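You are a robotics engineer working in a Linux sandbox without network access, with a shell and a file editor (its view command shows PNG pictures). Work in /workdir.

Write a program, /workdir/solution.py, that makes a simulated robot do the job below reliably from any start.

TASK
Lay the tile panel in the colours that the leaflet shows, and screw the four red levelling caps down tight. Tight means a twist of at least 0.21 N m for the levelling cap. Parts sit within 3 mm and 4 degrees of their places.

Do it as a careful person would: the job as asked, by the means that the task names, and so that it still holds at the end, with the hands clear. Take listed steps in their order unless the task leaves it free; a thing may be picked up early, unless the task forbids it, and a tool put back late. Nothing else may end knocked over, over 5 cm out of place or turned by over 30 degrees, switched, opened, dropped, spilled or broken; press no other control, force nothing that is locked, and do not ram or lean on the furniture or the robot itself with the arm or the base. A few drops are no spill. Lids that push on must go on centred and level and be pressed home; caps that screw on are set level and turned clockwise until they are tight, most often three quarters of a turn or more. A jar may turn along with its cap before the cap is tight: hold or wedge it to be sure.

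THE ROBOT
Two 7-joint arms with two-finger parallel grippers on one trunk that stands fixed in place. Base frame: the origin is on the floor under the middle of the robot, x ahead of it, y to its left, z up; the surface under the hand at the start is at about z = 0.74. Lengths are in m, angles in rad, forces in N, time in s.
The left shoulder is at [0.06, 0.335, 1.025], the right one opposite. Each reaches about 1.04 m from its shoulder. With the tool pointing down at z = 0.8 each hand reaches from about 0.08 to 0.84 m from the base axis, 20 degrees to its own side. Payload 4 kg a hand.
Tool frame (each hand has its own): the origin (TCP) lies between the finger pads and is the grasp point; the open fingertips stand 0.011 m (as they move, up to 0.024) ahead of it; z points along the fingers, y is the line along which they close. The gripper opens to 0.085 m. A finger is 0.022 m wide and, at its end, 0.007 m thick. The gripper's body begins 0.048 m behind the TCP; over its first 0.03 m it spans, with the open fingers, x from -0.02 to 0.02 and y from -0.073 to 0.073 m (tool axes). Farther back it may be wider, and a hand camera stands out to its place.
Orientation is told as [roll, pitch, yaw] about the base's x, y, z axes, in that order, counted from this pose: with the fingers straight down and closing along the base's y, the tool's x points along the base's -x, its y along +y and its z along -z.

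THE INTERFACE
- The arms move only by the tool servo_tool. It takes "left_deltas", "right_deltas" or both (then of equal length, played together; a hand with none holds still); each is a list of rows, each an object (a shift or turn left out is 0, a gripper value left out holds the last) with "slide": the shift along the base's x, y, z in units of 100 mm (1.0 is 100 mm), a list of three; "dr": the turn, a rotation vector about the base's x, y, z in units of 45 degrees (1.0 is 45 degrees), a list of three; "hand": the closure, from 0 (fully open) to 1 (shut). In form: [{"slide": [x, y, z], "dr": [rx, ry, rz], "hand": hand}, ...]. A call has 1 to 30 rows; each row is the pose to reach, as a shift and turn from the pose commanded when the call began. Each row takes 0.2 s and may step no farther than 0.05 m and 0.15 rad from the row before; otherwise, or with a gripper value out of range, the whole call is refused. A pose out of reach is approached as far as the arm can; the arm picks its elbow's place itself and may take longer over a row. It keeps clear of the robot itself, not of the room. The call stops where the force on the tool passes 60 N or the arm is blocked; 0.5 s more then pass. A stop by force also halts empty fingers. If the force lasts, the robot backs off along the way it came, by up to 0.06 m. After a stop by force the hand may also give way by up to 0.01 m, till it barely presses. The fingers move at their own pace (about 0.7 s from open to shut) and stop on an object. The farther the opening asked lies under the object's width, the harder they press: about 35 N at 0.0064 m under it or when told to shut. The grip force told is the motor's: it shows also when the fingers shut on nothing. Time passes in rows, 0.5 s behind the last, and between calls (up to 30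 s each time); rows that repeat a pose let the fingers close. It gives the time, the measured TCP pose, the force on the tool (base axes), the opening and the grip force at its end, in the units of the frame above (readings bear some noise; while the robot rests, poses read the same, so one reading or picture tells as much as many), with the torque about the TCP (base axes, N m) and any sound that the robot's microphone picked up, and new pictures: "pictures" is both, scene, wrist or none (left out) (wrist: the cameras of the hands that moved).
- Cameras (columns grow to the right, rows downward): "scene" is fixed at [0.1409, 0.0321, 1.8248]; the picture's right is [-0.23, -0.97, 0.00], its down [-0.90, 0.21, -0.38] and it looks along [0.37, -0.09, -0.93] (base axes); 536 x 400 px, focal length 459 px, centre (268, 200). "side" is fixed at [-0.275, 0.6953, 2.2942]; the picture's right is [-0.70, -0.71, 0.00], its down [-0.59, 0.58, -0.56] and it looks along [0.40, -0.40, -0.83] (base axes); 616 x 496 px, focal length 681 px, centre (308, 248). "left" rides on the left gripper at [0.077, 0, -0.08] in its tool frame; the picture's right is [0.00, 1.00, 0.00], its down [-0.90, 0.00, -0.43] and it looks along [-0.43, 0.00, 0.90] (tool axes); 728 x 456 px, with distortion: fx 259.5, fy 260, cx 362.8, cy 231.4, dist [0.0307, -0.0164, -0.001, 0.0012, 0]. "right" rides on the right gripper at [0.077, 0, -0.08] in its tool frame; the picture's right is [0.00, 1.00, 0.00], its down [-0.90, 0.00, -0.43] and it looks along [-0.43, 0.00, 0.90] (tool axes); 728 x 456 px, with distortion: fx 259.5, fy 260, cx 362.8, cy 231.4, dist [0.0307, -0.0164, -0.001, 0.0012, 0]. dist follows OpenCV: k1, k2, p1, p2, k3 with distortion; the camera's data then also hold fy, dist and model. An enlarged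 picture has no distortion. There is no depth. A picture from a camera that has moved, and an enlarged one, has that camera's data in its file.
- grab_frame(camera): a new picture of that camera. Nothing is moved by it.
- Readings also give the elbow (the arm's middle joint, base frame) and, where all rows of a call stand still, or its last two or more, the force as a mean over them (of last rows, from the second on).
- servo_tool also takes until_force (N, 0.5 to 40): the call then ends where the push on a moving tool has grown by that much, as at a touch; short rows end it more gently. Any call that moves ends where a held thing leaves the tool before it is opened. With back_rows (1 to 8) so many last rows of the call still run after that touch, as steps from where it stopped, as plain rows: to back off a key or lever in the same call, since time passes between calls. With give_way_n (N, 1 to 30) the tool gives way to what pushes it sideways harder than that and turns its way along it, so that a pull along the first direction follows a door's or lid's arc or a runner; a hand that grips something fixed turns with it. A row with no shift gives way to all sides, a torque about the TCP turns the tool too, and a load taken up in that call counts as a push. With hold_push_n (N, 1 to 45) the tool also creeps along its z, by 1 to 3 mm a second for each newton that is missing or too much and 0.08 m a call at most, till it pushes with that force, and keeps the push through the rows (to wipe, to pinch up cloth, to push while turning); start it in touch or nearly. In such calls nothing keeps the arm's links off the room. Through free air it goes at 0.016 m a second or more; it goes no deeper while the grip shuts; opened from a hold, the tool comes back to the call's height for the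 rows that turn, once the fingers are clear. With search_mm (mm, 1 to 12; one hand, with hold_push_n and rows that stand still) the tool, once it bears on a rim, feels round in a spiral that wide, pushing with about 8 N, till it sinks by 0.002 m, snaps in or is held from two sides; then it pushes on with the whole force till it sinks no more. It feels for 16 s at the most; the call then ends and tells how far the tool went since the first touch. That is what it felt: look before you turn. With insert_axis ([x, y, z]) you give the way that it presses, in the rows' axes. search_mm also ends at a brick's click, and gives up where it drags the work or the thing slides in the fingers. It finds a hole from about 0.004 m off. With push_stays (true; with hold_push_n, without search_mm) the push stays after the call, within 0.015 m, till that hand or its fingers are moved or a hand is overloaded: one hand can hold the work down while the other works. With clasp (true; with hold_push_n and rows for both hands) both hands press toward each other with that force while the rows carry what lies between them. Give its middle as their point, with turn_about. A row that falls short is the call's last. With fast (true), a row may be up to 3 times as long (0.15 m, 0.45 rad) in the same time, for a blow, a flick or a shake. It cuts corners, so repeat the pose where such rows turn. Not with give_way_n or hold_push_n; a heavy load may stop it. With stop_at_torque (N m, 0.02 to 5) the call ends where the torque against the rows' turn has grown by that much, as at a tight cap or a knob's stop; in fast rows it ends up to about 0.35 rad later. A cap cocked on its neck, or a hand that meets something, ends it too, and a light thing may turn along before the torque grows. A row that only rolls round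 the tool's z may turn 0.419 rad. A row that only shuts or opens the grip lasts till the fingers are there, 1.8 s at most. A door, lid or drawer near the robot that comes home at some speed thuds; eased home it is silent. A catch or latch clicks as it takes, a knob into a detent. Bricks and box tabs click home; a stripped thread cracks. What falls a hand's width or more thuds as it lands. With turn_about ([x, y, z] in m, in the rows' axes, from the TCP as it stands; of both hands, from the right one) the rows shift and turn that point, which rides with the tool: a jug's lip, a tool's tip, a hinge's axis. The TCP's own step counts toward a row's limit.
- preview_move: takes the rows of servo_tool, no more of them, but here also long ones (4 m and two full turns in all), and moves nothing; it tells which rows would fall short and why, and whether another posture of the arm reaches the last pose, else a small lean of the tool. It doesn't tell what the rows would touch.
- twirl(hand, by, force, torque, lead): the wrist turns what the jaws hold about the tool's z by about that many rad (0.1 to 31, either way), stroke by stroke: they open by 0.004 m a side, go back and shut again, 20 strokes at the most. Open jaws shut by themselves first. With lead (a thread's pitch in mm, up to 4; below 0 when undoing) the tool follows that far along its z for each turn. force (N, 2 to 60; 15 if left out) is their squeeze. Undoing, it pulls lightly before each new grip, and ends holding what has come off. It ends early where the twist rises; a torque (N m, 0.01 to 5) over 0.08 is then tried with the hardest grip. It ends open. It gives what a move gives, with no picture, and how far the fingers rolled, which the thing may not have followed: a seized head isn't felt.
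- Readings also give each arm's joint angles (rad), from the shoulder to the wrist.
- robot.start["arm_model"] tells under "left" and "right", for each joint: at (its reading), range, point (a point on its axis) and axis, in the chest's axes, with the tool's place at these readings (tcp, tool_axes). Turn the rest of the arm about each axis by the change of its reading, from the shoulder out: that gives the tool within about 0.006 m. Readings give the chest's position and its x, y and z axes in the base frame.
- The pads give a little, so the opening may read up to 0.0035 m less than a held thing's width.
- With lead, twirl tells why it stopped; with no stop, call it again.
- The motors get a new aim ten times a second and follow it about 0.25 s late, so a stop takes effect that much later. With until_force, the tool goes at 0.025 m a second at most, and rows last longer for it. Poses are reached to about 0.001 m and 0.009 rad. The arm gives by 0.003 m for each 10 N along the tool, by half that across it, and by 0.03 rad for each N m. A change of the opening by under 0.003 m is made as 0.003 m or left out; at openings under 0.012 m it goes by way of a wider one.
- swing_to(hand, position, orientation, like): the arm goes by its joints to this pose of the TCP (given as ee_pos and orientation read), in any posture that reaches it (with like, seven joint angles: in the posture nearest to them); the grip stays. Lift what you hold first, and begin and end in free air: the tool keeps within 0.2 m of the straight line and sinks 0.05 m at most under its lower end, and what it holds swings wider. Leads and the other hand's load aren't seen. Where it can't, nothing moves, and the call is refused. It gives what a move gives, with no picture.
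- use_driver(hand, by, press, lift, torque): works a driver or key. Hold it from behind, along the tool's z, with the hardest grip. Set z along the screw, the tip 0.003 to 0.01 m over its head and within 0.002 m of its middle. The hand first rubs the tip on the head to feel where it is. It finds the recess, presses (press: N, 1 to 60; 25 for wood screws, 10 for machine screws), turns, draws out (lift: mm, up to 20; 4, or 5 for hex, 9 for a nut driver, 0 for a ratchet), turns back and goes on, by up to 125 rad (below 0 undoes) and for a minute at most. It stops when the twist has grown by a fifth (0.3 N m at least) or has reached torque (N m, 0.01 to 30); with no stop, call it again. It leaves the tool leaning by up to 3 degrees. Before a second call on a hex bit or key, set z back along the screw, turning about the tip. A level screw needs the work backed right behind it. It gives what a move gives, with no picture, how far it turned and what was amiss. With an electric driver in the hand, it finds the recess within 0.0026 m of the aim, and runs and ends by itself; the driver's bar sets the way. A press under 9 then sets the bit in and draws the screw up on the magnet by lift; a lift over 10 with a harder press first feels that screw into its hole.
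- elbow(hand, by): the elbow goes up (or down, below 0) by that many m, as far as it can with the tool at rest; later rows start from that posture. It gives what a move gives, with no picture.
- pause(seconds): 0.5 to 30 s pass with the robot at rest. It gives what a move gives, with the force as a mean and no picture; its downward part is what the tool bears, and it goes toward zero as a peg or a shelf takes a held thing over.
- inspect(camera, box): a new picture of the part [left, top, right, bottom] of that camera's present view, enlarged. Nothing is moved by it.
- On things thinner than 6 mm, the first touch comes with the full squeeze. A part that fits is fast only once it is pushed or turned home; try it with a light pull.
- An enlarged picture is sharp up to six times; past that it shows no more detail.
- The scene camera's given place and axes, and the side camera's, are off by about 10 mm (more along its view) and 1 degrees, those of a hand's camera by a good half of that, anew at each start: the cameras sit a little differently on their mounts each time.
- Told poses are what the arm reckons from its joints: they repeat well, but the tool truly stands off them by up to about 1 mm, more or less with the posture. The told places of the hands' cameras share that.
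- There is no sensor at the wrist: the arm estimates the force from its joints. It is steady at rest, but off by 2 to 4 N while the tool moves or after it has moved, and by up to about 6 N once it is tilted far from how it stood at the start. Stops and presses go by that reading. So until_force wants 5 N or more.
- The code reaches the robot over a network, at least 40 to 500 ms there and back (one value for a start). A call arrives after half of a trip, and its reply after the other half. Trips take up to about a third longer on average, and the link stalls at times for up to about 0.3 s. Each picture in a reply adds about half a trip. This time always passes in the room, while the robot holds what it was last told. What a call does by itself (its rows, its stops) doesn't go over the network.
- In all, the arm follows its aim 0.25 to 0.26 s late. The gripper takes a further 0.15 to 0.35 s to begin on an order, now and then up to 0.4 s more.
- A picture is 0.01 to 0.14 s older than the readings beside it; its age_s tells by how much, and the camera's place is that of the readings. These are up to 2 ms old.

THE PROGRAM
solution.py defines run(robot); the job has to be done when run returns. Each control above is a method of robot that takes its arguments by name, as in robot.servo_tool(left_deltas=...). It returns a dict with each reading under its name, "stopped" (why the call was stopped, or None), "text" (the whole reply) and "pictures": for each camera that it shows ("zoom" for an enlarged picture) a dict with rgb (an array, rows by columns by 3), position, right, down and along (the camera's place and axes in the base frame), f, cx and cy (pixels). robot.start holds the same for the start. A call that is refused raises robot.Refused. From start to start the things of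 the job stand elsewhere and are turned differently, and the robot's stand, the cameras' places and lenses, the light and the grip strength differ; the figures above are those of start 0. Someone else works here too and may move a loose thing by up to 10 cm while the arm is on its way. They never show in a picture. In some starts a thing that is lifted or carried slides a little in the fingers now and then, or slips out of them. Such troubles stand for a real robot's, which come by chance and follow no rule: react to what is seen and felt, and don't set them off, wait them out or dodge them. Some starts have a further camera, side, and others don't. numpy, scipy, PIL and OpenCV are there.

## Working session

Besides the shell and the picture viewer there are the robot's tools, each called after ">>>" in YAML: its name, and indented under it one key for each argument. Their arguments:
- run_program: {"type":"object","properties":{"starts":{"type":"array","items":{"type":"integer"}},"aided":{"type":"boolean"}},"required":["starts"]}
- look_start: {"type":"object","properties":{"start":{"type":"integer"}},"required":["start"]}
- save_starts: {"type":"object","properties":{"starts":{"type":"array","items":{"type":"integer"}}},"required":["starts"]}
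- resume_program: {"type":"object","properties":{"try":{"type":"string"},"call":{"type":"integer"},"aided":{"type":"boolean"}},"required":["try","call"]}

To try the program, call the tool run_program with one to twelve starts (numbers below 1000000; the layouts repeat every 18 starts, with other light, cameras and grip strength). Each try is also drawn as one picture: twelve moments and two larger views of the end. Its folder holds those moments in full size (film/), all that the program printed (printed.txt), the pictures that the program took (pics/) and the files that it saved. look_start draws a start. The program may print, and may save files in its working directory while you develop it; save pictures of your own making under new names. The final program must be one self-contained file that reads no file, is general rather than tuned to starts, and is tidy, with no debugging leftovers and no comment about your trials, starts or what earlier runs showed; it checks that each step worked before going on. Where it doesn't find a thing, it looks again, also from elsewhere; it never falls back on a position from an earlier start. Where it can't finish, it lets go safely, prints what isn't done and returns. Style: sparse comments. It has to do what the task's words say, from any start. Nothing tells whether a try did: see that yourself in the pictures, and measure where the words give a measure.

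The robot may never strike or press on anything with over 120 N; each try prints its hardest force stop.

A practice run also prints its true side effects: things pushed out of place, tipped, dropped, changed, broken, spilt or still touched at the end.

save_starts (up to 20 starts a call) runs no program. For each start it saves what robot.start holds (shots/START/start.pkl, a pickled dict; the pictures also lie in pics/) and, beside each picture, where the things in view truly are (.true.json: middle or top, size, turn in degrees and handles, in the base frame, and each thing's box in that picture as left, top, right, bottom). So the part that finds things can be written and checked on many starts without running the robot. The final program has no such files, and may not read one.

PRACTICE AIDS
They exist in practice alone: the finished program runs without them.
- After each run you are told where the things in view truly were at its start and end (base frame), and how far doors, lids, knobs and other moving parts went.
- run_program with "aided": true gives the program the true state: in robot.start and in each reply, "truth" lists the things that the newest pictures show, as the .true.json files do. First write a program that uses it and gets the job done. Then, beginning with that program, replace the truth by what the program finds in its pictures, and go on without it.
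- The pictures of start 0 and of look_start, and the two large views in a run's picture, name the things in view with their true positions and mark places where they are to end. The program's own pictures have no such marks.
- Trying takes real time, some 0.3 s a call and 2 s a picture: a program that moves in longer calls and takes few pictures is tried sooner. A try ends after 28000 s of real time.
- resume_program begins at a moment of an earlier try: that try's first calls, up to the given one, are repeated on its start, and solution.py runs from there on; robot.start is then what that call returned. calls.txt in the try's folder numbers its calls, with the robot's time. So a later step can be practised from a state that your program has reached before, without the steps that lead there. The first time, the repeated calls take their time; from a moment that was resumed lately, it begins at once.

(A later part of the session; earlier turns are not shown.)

```bash
cd /workdir && cat build.sh && wc -l src/*.py && cat src/f_job.py
```

```text
#!/bin/bash
cd /workdir
cat src/*.py > solution.py
[ "$1" = final ] || cat dev/dbg.py >> solution.py
python3 -c "import ast;ast.parse(open('solution.py').read())" && wc -l solution.py
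  221 src/a_model.py
  241 src/b_vision.py
  119 src/c_find.py
   65 src/d_leaflet.py
  139 src/e_arm.py
  623 src/f_job.py
 1408 total


def grips(part):
    """Poses that the part may take in the hand."""
    if part.shape == 'cap' and tilt_of(part.pose) > TOPPLED:
        across = (-tilt_of(part.pose), max(tilt_of(part.pose) - MOST_LEAN, 0))
        return [at(z=0.005 - fingertip(part.girth)) @ pitched(pitch) @ at(z=0.004) for pitch in across]
    if part.shape == 'cap':
        return [at(z=0.012 - fingertip(part.girth))]
    offsets = (0, -0.01, 0.01, -0.02, 0.02, -0.035, 0.035)
    return [at(x, 0, 0.005 - fingertip(part.girth)) for x in offsets if abs(x) < part.size[0] / 2 - 0.02]


def hand_poses(part, grip):
    count = 12 if part.shape == 'cap' else 2
    return [part.pose @ at(yaw=2 * np.pi * k / count) @ np.linalg.inv(grip) for k in range(count)]


def finger_room(hand, opening, things):
    """How far the fingertips stay from those of the things that stand higher than they do."""
    sides = np.outer((-1, 1), opening / 2 + np.array([0, 0.004, 0.008])).ravel()
    tips = apply(hand, box(np.linspace(-0.011, 0.011, 5), sides, (-fingertip(opening),)))
    return min([thing.clearance(tips).min() for thing in things if thing.top()[:, 2].max() > tips[:, 2].min() + 0.002], default=1)


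def strain(arm, hand, reach):
    """Zero for an easy pose, more near the arm's limits or the leaflet, infinite beyond them."""
    roll, stretch, room = abs(arm.roll_at(hand)), arm.stretch(hand), arm.room(hand)
    if roll > 2.6 or stretch > reach or room < 0.015:
        return np.inf
    return max(roll - 2.1, 0) + 30 * max(stretch - 0.705, 0.36 - stretch, 0) + 20 * max(0.045 - room, 0)


def seated(part):
    """Whether a part, given in the frame of its place, is in it."""
    turned = 0 if part.shape == 'cap' else abs(yaw_of(part.pose))
    return part.share > 0.45 and np.linalg.norm(part.pose[:3, 3]) < 0.0025 and max(turned, tilt_of(part.pose)) < 0.05


class Job:
    def __init__(self, robot):
        self.robot = robot
        self.arms = [Arm(robot, 'left'), Arm(robot, 'right')]
        self.table, self.board, self.leaflet, self.bare = TABLE_Z, None, None, None
        self.goals, self.laid, self.loose, self.failed = [], [], [], []
        self.tight, self.pulled, self.misses = False, False, 0

    def use(self, arm):
        for other in self.arms:
            if other is not arm:
                other.park()

    def studs(self, board):
        return [Part(None, 'stud', board @ at(u, v, STUD_TOP)) for u, v in STUDS]

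    def fixtures(self):
        return [Part(None, 'board', self.board)] + self.studs(self.board) + [part.within(self.board) for part in self.laid]

    def on_board(self, part):
        return Part(None, 'board', self.board).clearance(part.pose[:3, 3]) <= 0

    def carry_height(self, arm):
        """The tool's height at which what it holds clears everything on the table."""
        if arm.held is None:
            return self.table + PLATE_TOP + 0.075
        lowest = min(apply(arm.aim, arm.held.cover().points)[:, 2].min(), arm.aim[2, 3] - 0.025)
        return arm.aim[2, 3] - lowest + self.table + PLATE_TOP + (0.05 if arm.held.shape == 'cap' else HOVER)

    # Looking

    def overlook(self, arm, x, aside):
        return arm.look(at(x, aside * arm.side, self.table + 0.29, arm.side * np.pi / 2), FULL_OPENING)

    def spot_board(self, view, around, radius):
        rough = find_board(view, around, radius, [part for part in self.laid if part.shape != 'cap'])
        return view.fit(board_solids(self.laid), rough, (0.01, 0.01, 0.01, 0.02, 0.02, 0.03), 0.003)

    def follow_board(self, view):
        """Refine the board's pose. False if the picture does not show it where it was."""
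        guess = at(*self.board[:2, 3], self.table + PLATE_TOP, yaw_of(self.board))
        pose, share = view.fit(board_solids(self.laid), guess, (0.003, 0.003, 0.0003, 0.001, 0.001, 0.02), 0.002)
        if share > 0.45:
            self.board = pose
        return share > 0.45

    def refind_board(self, arm):
        """Look for the board from higher up."""
        self.use(arm)
        for x, y in ((0, 0), (-0.06, 0.08), (-0.06, -0.08)):
            spot = self.reachable(arm, self.board[:2, 3] + (x, y), 0.62)
            view = arm.look(arm.rolled((*spot, self.table + 0.22), arm.side * (1 - 10 * y)))
            view = view.behind([arm.held.within(view.hand)] if arm.held else [])
            pose, share = self.spot_board(view, self.board, 0.14)
            if share > 0.4:
                self.board = pose
                if self.follow_board(view):
                    return view
        raise Stuck('the backer board was not found')

    @staticmethod
    def reachable(arm, spot, reach):
        away = spot - arm.shoulder[:2]
        return arm.shoulder[:2] + away * min(1, reach / np.linalg.norm(away))

    def calibrate(self, arm):
        """Find the board, and from several views of it the true place of the hand's camera. Returns the overview."""
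        for x, y in ((0.55, 0.02), (0.6, 0.1), (0.5, -0.06), (0.55, 0.02)):
            overview = self.overlook(arm, x, y)
            pose, share = self.spot_board(overview, at(x + 0.03, y * arm.side, self.table + PLATE_TOP), 0.22)
            if share < 0.4:
                continue
            rgb, seen = overview.overhead(pose, (0.1, 0.06), 0.002)
            cast = np.median(rgb[seen], axis=0) * arm.cast
            arm.cast = np.float32(cast / cast.mean())
            views, poses = [overview], [pose]
            spot = (*self.reachable(arm, pose[:2, 3], 0.6), self.table + 0.12)
            for roll, lean, toward in ((2.3, 0.3, -0.8), (0.9, -0.3, -0.8), (-0.6, 0.3, 0.8), (-2.1, -0.3, 0.8)):
                toward += arm.bearing(at(*spot))
                view = arm.look(leaning(arm.rolled(spot, roll), lean * np.array([-np.sin(toward), np.cos(toward), 0])))
                pose, share = self.spot_board(view, poses[0], 0.03)
                if share > 0.4:
                    views.append(view)
                    poses.append(pose)
            if len(views) > 3:
                told = arm.mount
                arm.mount, self.board = calibrate(views, poses)
                if abs(self.board[2, 3] - PLATE_TOP - TABLE_Z) < 0.02:
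                    self.table = self.board[2, 3] - PLATE_TOP
                    if all(self.follow_board(view) for view in views[::-1]):
                        return overview
                arm.mount = told
        raise Stuck('the backer board was not found')

    def read_leaflet(self, arm):
        for x, y in ((0.58, 0.08), (0.55, -0.04), (0.6, 0.16), (0.5, 0.05)):
            view = arm.look(leaning(at(x, y, self.table + 0.31), (0, -0.6, 0)))
            outline = find_leaflet(view, self.board)
            if outline is None:
                continue
            self.leaflet = outline
            for each in self.arms:
                each.leaflet = outline
            where = view.pixels(apply(np.linalg.inv(view.camera), np.c_[outline, np.full(len(outline), self.table)]))
            corners = np.clip([where.min(0) - 12, where.max(0) + 12], 0, view.shape[::-1])
            colours = read_pattern(self.robot.inspect(camera=arm.name, box=corners.astype(int).ravel().tolist())['pictures']['zoom'])
            if colours:
                tiles = [Part(colour, shape, at(u, v, SIZES[shape][2])) for colour, (shape, u, v) in zip(colours, SEATS)]
                caps = [Part('red', 'cap', at(u, v, SIZES['long'][2] + SIZES['cap'][2])) for u, v in STUDS]
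                self.goals = tiles + caps
                return
        raise Stuck('the leaflet could not be read')

    def parts_in(self, view):
        """The loose parts in a picture."""
        laid, plate = [part.within(self.board) for part in self.laid], self.table + PLATE_TOP
        parts = [part for part in find_parts(view, (self.table, self.table + SUPPLY_TOP), laid) if not self.on_board(part)]
        if Part(None, 'board', self.board).clearance(view.hand[:3, 3]) < 0.12:
            parts += [part for part in find_parts(view, (plate, plate + SIZES['long'][2]), laid)
                      if self.on_board(part) and not any(part.overlaps(other) for other in parts)]
        return [part for part in parts if any(arm.stretch(part.pose) < 0.85 for arm in self.arms) and part.pose[0, 3] > 0.22
                and cv2.pointPolygonTest(self.leaflet, tuple(part.pose[:2, 3]), True) < -0.01]

    def note(self, view):
        """Bring the list of loose parts up to date with a picture."""
        found = self.parts_in(view)
        for new, old in itertools.product(found, self.loose):
            if new.shape == old.shape and new.overlaps(old) and view.washes_out(new):
                new.colour = old.colour
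        gone = [part for part in self.loose if apart(part.pose, view.hand) < 0.06 and view.takes_in(part)]
        self.loose = found + [part for part in self.loose if part not in gone and not any(part.overlaps(new) for new in found)]

    def take_stock(self, views):
        sightings = [(apart(part.pose, view.camera), part) for view in views for part in self.parts_in(view)]
        self.loose = []
        for _, part in sorted(sightings, key=lambda sighting: sighting[0]):
            if not any(part.overlaps(other) for other in self.loose):
                self.loose.append(part)

    def survey(self, shift):
        """Look over the whole table again, each time from somewhat different places."""
        views = []
        for arm in self.arms:
            self.use(arm)
            views += [self.overlook(arm, 0.53 + shift, y) for y in (0.44, 0.24, 0.02)]
            if not self.follow_board(views[-1]):
                self.refind_board(arm)
        self.take_stock(views)

    def prepare(self):
        views = []
        for arm in self.arms[::-1]:
            views += [self.overlook(arm, x, y) for x, y in ((0.6, 0.24), (0.55, 0.42))]
            arm.park()
        for arm in self.arms[::-1]:
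            self.use(arm)
            views.append(self.calibrate(arm))
        self.read_leaflet(self.arms[0])
        self.bare = bare_table(views[-2:], at(*MAP_MIDDLE, self.table), MAP_HALF, MAP_STEP)
        self.take_stock(views)

    # Planning

    def seat_options(self, arm, goal, grip, board, reach=0.715):
        """The hand's poses that put a part held in this grip into its place, each with its cost."""
        options, studs = [], self.studs(board)
        hands = hand_poses(goal.placed(levelled(board @ goal.pose)), grip)
        for hand in hands:
            cost = strain(arm, hand, reach) + 2 * tilt_of(hand) + (np.inf if tilt_of(hand) > 0.25 else 0)
            if goal.shape == 'cap':
                there = apart(hand, arm.aim) < 0.02
                cost += 3 * abs(arm.roll_at(hand) - arm.roll()) if there else 0.3 * abs(arm.side * arm.roll_at(hand) + 1.9)
                cost += np.inf if min(map(arm.room, hands)) < 0.015 else 0
            else:
                room = finger_room(hand, goal.girth + 0.002, studs)
                cost += 0.05 * abs(arm.roll_at(hand) - arm.roll()) + (np.inf if room < 0.002 else 100 * max(0.006 - room, 0))
            options.append((cost, hand))
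        return options

    def seat_cost(self, arm, goal, grip, board):
        return min(cost for cost, _ in self.seat_options(arm, goal, grip, board))

    def seat_pose(self, arm, goal):
        """The hand's pose with the held part in its place, or None. A slight swing is left as it is if need be."""
        slight = goal.shape != 'cap' and tilt_of(arm.held.pose) < 0.12
        for grip in (arm.held.pose, levelled(arm.held.pose))[:1 + slight]:
            cost, hand = min(self.seat_options(arm, goal, grip, self.board, REACH - 0.002), key=lambda option: option[0])
            if np.isfinite(cost):
                return hand
        return None

    def effort(self, arm, hand, opening):
        """The cost of taking the empty fingers to a pose on the panel."""
        room = finger_room(hand, opening, [thing for thing in self.fixtures() if thing.shape in ('stud', 'cap')])
        way = min(10 * apart(arm.aim, hand), 1) + 0.1 * abs(arm.roll_at(hand) - arm.roll())
        return strain(arm, hand, 0.745) + way + 200 * max(0.006 - room, 0) if room > 0.002 else np.inf

    def hardship(self, arm, hand):
        """The cost of a pose near the table: the arm's limits, a long turn, a hand that leans low."""
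        outline = apply(hand, HAND_OUTLINE)
        floor = self.table + np.where(Part(None, 'board', self.board).clearance(outline) < 0.05, 0.065, 0.04)
        cost = strain(arm, hand, 0.765) + 0.05 * abs(arm.roll_at(hand) - arm.roll()) + 5 * abs(hand[2, 1]) + tilt_of(hand)
        return cost + 100 * max((floor - outline[:, 2]).max(), 0) if tilt_of(hand) < MOST_LEAN + 0.05 else np.inf

    def plan(self, goal, parts, arms):
        """The easiest way to take a part for this place: arm, part, the hand's pose and its opening. Or None."""
        options = []
        for arm, part in itertools.product(arms, filter(goal.like, parts)):
            others = [thing for thing in self.fixtures() + self.loose if thing is not part and apart(thing.pose, part.pose) < 0.3]
            for grip in grips(part):
                onward = min(self.seat_cost(arm, goal, grip, self.board), 4) + 6 * abs(grip[0, 3] + 0.003)
                for hand in hand_poses(part, grip):
                    cost = onward + self.hardship(arm, hand)
                    if not np.isfinite(cost):
                        continue
                    room, gap = max((min(gap, finger_room(hand, part.girth + 2 * gap, others)), gap)
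                                    for gap in (0.007, 0.005, 0.003, 0.002))
                    cost += 300 * max(0.004 - room, 0) + 6 * (room < 0.0005) - 20 * self.on_board(part)
                    cost += sum(1.5 for tried in self.failed if abs(tried - hand).max() < 0.2 and apart(tried, hand) < 0.007)
                    options.append((cost, arm, part, hand, part.girth + 2 * gap))
        return min(options, key=lambda option: option[0])[1:] if options else None

    def free_spots(self, part, arms):
        """Poses on the table with room for the part and for fingers, the best first."""
        xs, ys = (m + np.arange(-round(h / MAP_STEP), round(h / MAP_STEP) + 1) * MAP_STEP for m, h in zip(MAP_MIDDLE, MAP_HALF))
        grid = np.stack(np.broadcast_arrays(xs, ys[:, None], self.table), -1)
        blocked = np.float32(~self.bare + 20 * sum(thing.clearance(grid) < 0.003 for thing in self.fixtures() + self.loose))
        far = sum(np.maximum(np.linalg.norm(grid[..., :2] - arm.shoulder[:2], axis=-1) - 0.69, 0) for arm in arms)
        offsets = np.arange(-35, 36) * MAP_STEP
        around = np.stack(np.broadcast_arrays(offsets, offsets[:, None], 0.0), -1)
< truncated lines 283-345 >
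...rag(self, arm, part, hand):
        """Draw a part a little way aside by pressing on its top."""
        others = [thing for thing in self.fixtures() + self.loose if thing is not part]
        across = at(yaw=wrap(yaw_of(hand), np.pi))[:3, 1] * (-1) ** len(self.failed)
        shifts = [at(*way * 0.018) for way in (across, -across, np.cross(across, (0, 0, 1)), np.cross(across, (0, 0, -1)))]
        shift = max(shifts, key=lambda each: min(finger_room(each @ hand, part.girth + 0.014, others), 0.002))
        press = at(*apply(part.pose, (0, 0, -part.size[2] / 2)) + (0, 0, fingertip(0)), yaw_of(hand))
        arm.move(raised(press, 0.06), 0)
        arm.move(raised(press, part.size[2] / 2 + 0.012))
        arm.lower(arm.eased(press), part.size[2])
        arm.follow(steps(arm.aim, arm.eased(shift @ raised(arm.aim, -0.002)), 0.003), until_force=25)
        arm.lift(self.carry_height(arm))
        part.pose = shift @ part.pose

    def release(self, arm, gap):
        girth, arm.held = arm.held.girth, None
        arm.grip(girth + 2 * gap)
        arm.lift(self.carry_height(arm))

    def set_down(self, arm, goal):
        """Put the held part on the table, where the arm that reaches its place can take it afresh.

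        A cap that lies across the fingers is let go so nearly upright that it settles on its flange.
        """
        taker = min(self.arms, key=lambda each: min(self.seat_cost(each, goal, grip, self.board) for grip in grips(goal)))
        grip = at(*arm.held.pose[:3, 3]) @ pitched(np.clip(pitch_of(arm.held.pose), -MOST_LEAN, 0.25))
        for spot in self.free_spots(arm.held, (arm, taker)):
            part = goal.placed(spot)
            hand = min(hand_poses(part, grip), key=lambda pose: self.hardship(arm, pose))
            if self.hardship(arm, hand) == np.inf or any(apart(tried, hand) < 0.03 for tried in self.failed):
                continue
            if not arm.move(raised(hand, max(self.carry_height(arm) - hand[2, 3], 0.06))):
                arm.move(raised(hand, 0.03))
                if arm.lower(arm.eased(raised(hand, -0.003)), 0.006) < 0.015:
                    self.loose.append(part)
                    self.release(arm, 0.007 if goal.shape == 'cap' else 0.002)
                    return
            self.failed.append(hand)
            arm.lift(self.carry_height(arm))
        raise Stuck(f'there is no room to hand over the {goal}')

    def hover(self, arm, goal):
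        """Line the held part up over its place. Returns the hand's pose with the part seated, or None."""
        hand = self.seat_pose(arm, goal)
        for _ in range(5):
            if hand is None:
                return None
            view = arm.look(raised(hand, HOVER))
            arm.held = fit_held(view, arm.held)
            found = self.follow_board(view.behind([arm.held.within(view.hand)]))
            if not found:
                self.refind_board(arm)
            before, hand = hand, self.seat_pose(arm, goal)
            if found and hand is not None and apart(before, hand) < 0.006 and abs(before - hand).max() < 0.05:
                return hand
        return None

    def put_in(self, arm, goal):
        """Lower the held part into its place. False if it is still in the hand."""
        for attempt in range(3):
            hand = self.hover(arm, goal)
            if hand is None:
                break
            beside = [np.sign(goal.pose[1, 3] - v) for u, v in STUDS if 0 < goal.clearance([u, v, 0]) < 0.003]
            arm.move(at(*self.board[:2, 1] * 0.0015 * sum(beside)) @ raised(hand, HOVER - 0.004))
            if goal.shape == 'cap':
                if arm.lower(hand, 0.01) < 0.01:
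                    self.tight = self.screw(arm)
                    return True
            elif arm.lower(raised(hand, -0.002), 0.009) < 0.01:
                self.release(arm, 0.002)
                return True
            arm.lift(self.carry_height(arm))
        return False

    def screw(self, arm):
        """Run the cap down in long strokes of the wrist, then tighten it. True if it came tight."""
        cap, arm.held = arm.held.within(arm.aim), None
        axis, left = cap.pose[:3, 3] - cap.pose[:3, 2] * 0.02, FREE_TURNS * 2 * np.pi
        height = cap.pose[2, 3] - grips(cap)[0][2, 3]
        while True:
            angle = min(2.3 - arm.side * arm.roll(), left)
            stopped = arm.spin(axis, -angle, PITCH, stop_at_torque=TORQUE)
            left, height = left - angle, height - angle * PITCH / (2 * np.pi)
            arm.grip(cap.girth + 0.012)
            arm.follow(steps(arm.aim, at(*axis[:2], height, yaw_of(arm.aim))))
            arm.spin(axis, np.floor((arm.side * arm.roll() + 2.3) / LOBE) * LOBE, 0)
            if stopped or left < 0.01:
                break
            arm.grip(cap.girth - SQUEEZE)
        for _ in range(3):
            stopped = arm.call('twirl', hand=arm.name, by=12, force=15, torque=TORQUE, lead=PITCH * 1000)
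            arm.aim = arm.measured()
            if stopped:
                break
        arm.lift(self.carry_height(arm))
        return 'twist' in (stopped or '')

    def near_seat(self, view, goal):
        """The part as the picture shows it at or near its place, in that place's frame."""
        expected = goal.within(self.board)
        caps = [part.within(self.board) for part in self.laid if part.shape == 'cap' and goal.shape != 'cap']
        found = fit_part(view.behind(caps), expected, [expected.pose[2, 3] - goal.size[2]])
        return found.within(np.linalg.inv(expected.pose))

    def lies_flat(self, goal):
        """Press on both edges of a tile in its place. True if the fingers find neither propped up."""
        seat, opening = levelled(self.board @ goal.pose), goal.girth - 0.018
        hands = [seat @ at(grip[0, 3], 0, fingertip(opening) - 0.003, yaw) for grip in grips(goal) for yaw in (0, np.pi)]
        arm, hand = min(itertools.product(self.arms, hands), key=lambda pair: self.effort(*pair, opening))
        if self.effort(arm, hand, opening) == np.inf:
            return True
        self.use(arm)
        arm.move(raised(hand, 0.045), opening)
        arm.move(raised(hand, 0.011))
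        height = arm.lower(arm.eased(hand), 0.005)
        arm.lift(self.carry_height(arm))
        return height < 0.005

    def sweep(self, goal, offset, swept):
        """Push a tile that rides on the edge of its place into it, with shut fingers just above its neighbours."""
        seat, (x, y, z) = levelled(self.board @ goal.pose), goal.size * (0.5, 0.5, 1)
        feet = [at(yaw=k * np.pi) @ foot for k in (0, 1) for side in (-1, 1)
                for foot in (at(x, side * 0.005, -z), at(side * x / 2, y, -z, np.pi / 2))]
        options = []
        for arm, (index, foot), yaw in itertools.product(self.arms, enumerate(feet), (0, np.pi)):
            overhang = (np.linalg.inv(foot) @ offset @ foot)[0, 3] - 0.001 * (abs(foot[0, 3]) > 0.9 * x)
            start, end = (seat @ foot @ at(0.011 + gap, 0, z + fingertip(0) + 0.001, yaw)
                          for gap in (max(overhang, 0.002) + 0.007, -0.004))
            cost = self.effort(arm, start, 0) + self.effort(arm, end, 0) - 1000 * overhang + 3 * swept.count(index)
            options.append((cost, index, arm, start, end))
        cost, index, arm, start, end = min(options, key=lambda option: option[0])
        if np.isfinite(cost):
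            swept.append(index)
            self.use(arm)
            arm.move(raised(start, 0.055), 0)
            arm.move(raised(start, 0.015))
            if arm.lower(arm.eased(start), 0.003) < 0.003:
                arm.follow(steps(arm.aim, arm.eased(end), 0.0016), until_force=9)
            arm.lift(self.carry_height(arm))

    def settle(self, arm, goal):
        """Check a place by sight and touch, and help a tile in that is nearly there. True once the part is in it."""
        hands = [raised(hand, 0.07) for hand in hand_poses(goal.within(self.board), grips(goal)[0])]
        stances = sorted(itertools.product(self.arms, hands), key=lambda pair: strain(*pair, 0.78) + 2 * (pair[0] is not arm))
        here, swept = [(arm, None)] * int(apart(arm.aim, hands[0]) < 0.06), []
        for arm, hand in here + stances[:2] * 2 + stances[:1]:
            self.use(arm)
            view = arm.look(hand, FULL_OPENING)
            if not self.follow_board(view.behind([goal.within(self.board)])):
                view = self.refind_board(arm)
            found = self.near_seat(view, goal)
            if seated(found) and (goal.shape == 'cap' or self.lies_flat(goal)):
                return True
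            if goal.shape != 'cap' and found.share > 0.5 and abs(found.pose - np.eye(4)).max() < 0.45:
                self.sweep(goal, found.pose, swept)
            elif hand is not None and found.share < 0.3:
                break
        return False

    def install(self, goal):
        for _ in range(10):
            self.pull_near()
            self.tight = False
            try:
                arm = self.fetch(goal)
                if not self.put_in(arm, goal):
                    self.set_down(arm, goal)
                    continue
            except Dropped as drop:
                arm, = drop.args
                arm.held = None
                arm.lift(self.carry_height(arm))
            last = arm.aim
            if apart(last, self.board @ goal.pose) < 0.06 and (self.tight or goal.shape != 'cap') and self.settle(arm, goal):
                self.laid.append(goal)
                self.failed = []
                return
            self.use(arm)
            self.note(arm.look(at(*self.reachable(arm, last[:2, 3], 0.68), self.table + 0.2, yaw_of(last)), FULL_OPENING))
        raise Stuck(f'the {goal} would not go into its place')

    # Moving the board

    def shortfall(self, spare):
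        """The shift along one of the board's axes that brings every empty place within reach."""
        axes = np.vstack([self.board[:3, :2].T, -self.board[:3, :2].T])
        toward = axes[np.argmin(axes[:, 0])] * (1, 1, 0)
        for distance in np.arange(0, 0.16, 0.01):
            board = at(*toward * (distance - spare)) @ self.board
            if all(any(self.seat_cost(arm, goal, grip, board) < 2 for arm in self.arms for grip in grips(goal))
                   for goal in self.goals if goal not in self.laid):
                return toward * (distance + 0.01) * (distance > 0)
        raise Stuck('the board is out of reach')

    def pull_near(self, spare=0.0):
        """Pull the board by its batten till an arm reaches every empty place."""
        holds = [at(u, BATTEN_Y, fingertip(BATTEN_WIDTH), yaw) for u in (0, -0.066, 0.066, -0.15, 0.15) for yaw in (0, np.pi)]
        opening = BATTEN_WIDTH + 0.01
        for _ in range(6):
            shift = self.shortfall(spare)
            if not shift.any():
                return
            arm, hold = min(itertools.product(self.arms, holds),
                            key=lambda pair: strain(pair[0], self.board @ pair[1], 0.75) + 3 * abs(pair[1][0, 3]))
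            self.use(arm)
            if self.follow_board(arm.look(raised(levelled(self.board @ hold), 0.055), opening)):
                hand = arm.eased(levelled(self.board @ hold))
                arm.move(raised(hand, 0.015))
                arm.lower(raised(hand, -0.003), 0.006)
                arm.grip(0)
                if abs(arm.width() - BATTEN_WIDTH) < 0.004:
                    arm.follow(steps(arm.aim, at(*shift) @ arm.aim, 0.005))
                    self.board = at(*(arm.measured() - hand)[:2, 3]) @ self.board
                    arm.follow(steps(arm.aim, at(*(arm.measured() - arm.aim)[:2, 3]) @ arm.aim))
                arm.grip(opening)
                arm.lift(self.carry_height(arm))
            self.refind_board(arm)
            self.pulled = True
        raise Stuck('the board could not be pulled within reach')

    def push_back(self, home):
        """Push the board back to where it stood, with the open fingers against its edge."""
        for _ in range(3):
            axes = np.vstack([self.board[:3, :2].T, -self.board[:3, :2].T]) * (1, 1, 0)
            away = axes[np.argmax(axes[:, 0])]
            distance = away @ (home - self.board)[:3, 3]
            if distance < 0.015:
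                return
            spot = self.board[:3, 3] - away * (abs(self.board[:3, :2].T @ away) @ PLATE_HALF + 0.025)
            height, ahead = self.table + 0.01 + fingertip(FULL_OPENING), at(*away * (distance + 0.018))
            hands = [at(*spot[:2], height, np.arctan2(away[1], away[0]) + yaw) for yaw in (0, np.pi)]
            arm, hand = min(itertools.product(self.arms, hands), key=lambda pair: strain(pair[0], ahead @ pair[1], 0.75))
            self.use(arm)
            arm.move(raised(hand, 0.09), FULL_OPENING)
            arm.move(raised(hand, 0.025))
            if arm.lower(hand, 0.006) < 0.006:
                arm.follow(steps(arm.aim, ahead @ arm.aim, 0.005), until_force=35)
                self.board = at(*(arm.measured() - hand)[:2, 3] - away[:2] * 0.014) @ self.board
                arm.move(at(*away * -0.02) @ arm.aim)
            arm.lift(self.carry_height(arm))
            self.refind_board(arm)

    # The whole job

    def review(self):
        """Look the panel over and strike off what is not in its place. True if all is well."""
        arm = min(self.arms, key=lambda each: apart(each.aim, self.board))
        view = self.refind_board(arm)
        doubtful = [part for part in self.laid if not seated(self.near_seat(view, part))]
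        amiss = [part for part in doubtful if not self.settle(arm, part)]
        if amiss:
            self.laid = [part for part in self.laid if part not in amiss]
            self.note(self.refind_board(arm))
        return not amiss

    def work(self):
        self.prepare()
        home = self.board
        self.pull_near(spare=0.005)
        for goals in (self.goals[:len(SEATS)], self.goals):
            for _ in range(3):
                for goal in goals:
                    if goal not in self.laid:
                        self.install(goal)
                if self.review():
                    break
        if self.pulled:
            self.push_back(home)

    def stand_clear(self):
        for arm in self.arms:
            if arm.held:
                part, arm.held = arm.held, None
                arm.lower(raised(arm.aim, self.table + 0.02 - arm.aim[2, 3]), 0.2)
                arm.grip(part.girth + 0.006)
            arm.lift(self.carry_height(arm))
            arm.park()


def run(robot):
    job = Job(robot)
    try:
        job.work()
    except (Stuck, robot.Refused) as trouble:
        print(f'Stopped: {trouble}.')
    job.stand_clear()
    missing = [str(goal) for goal in job.goals if goal not in job.laid]
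    if missing or not job.goals:
        print('Not done:', ', '.join(missing) or 'the whole panel')
    else:
        print('The panel is laid and its four caps are tight.')
```

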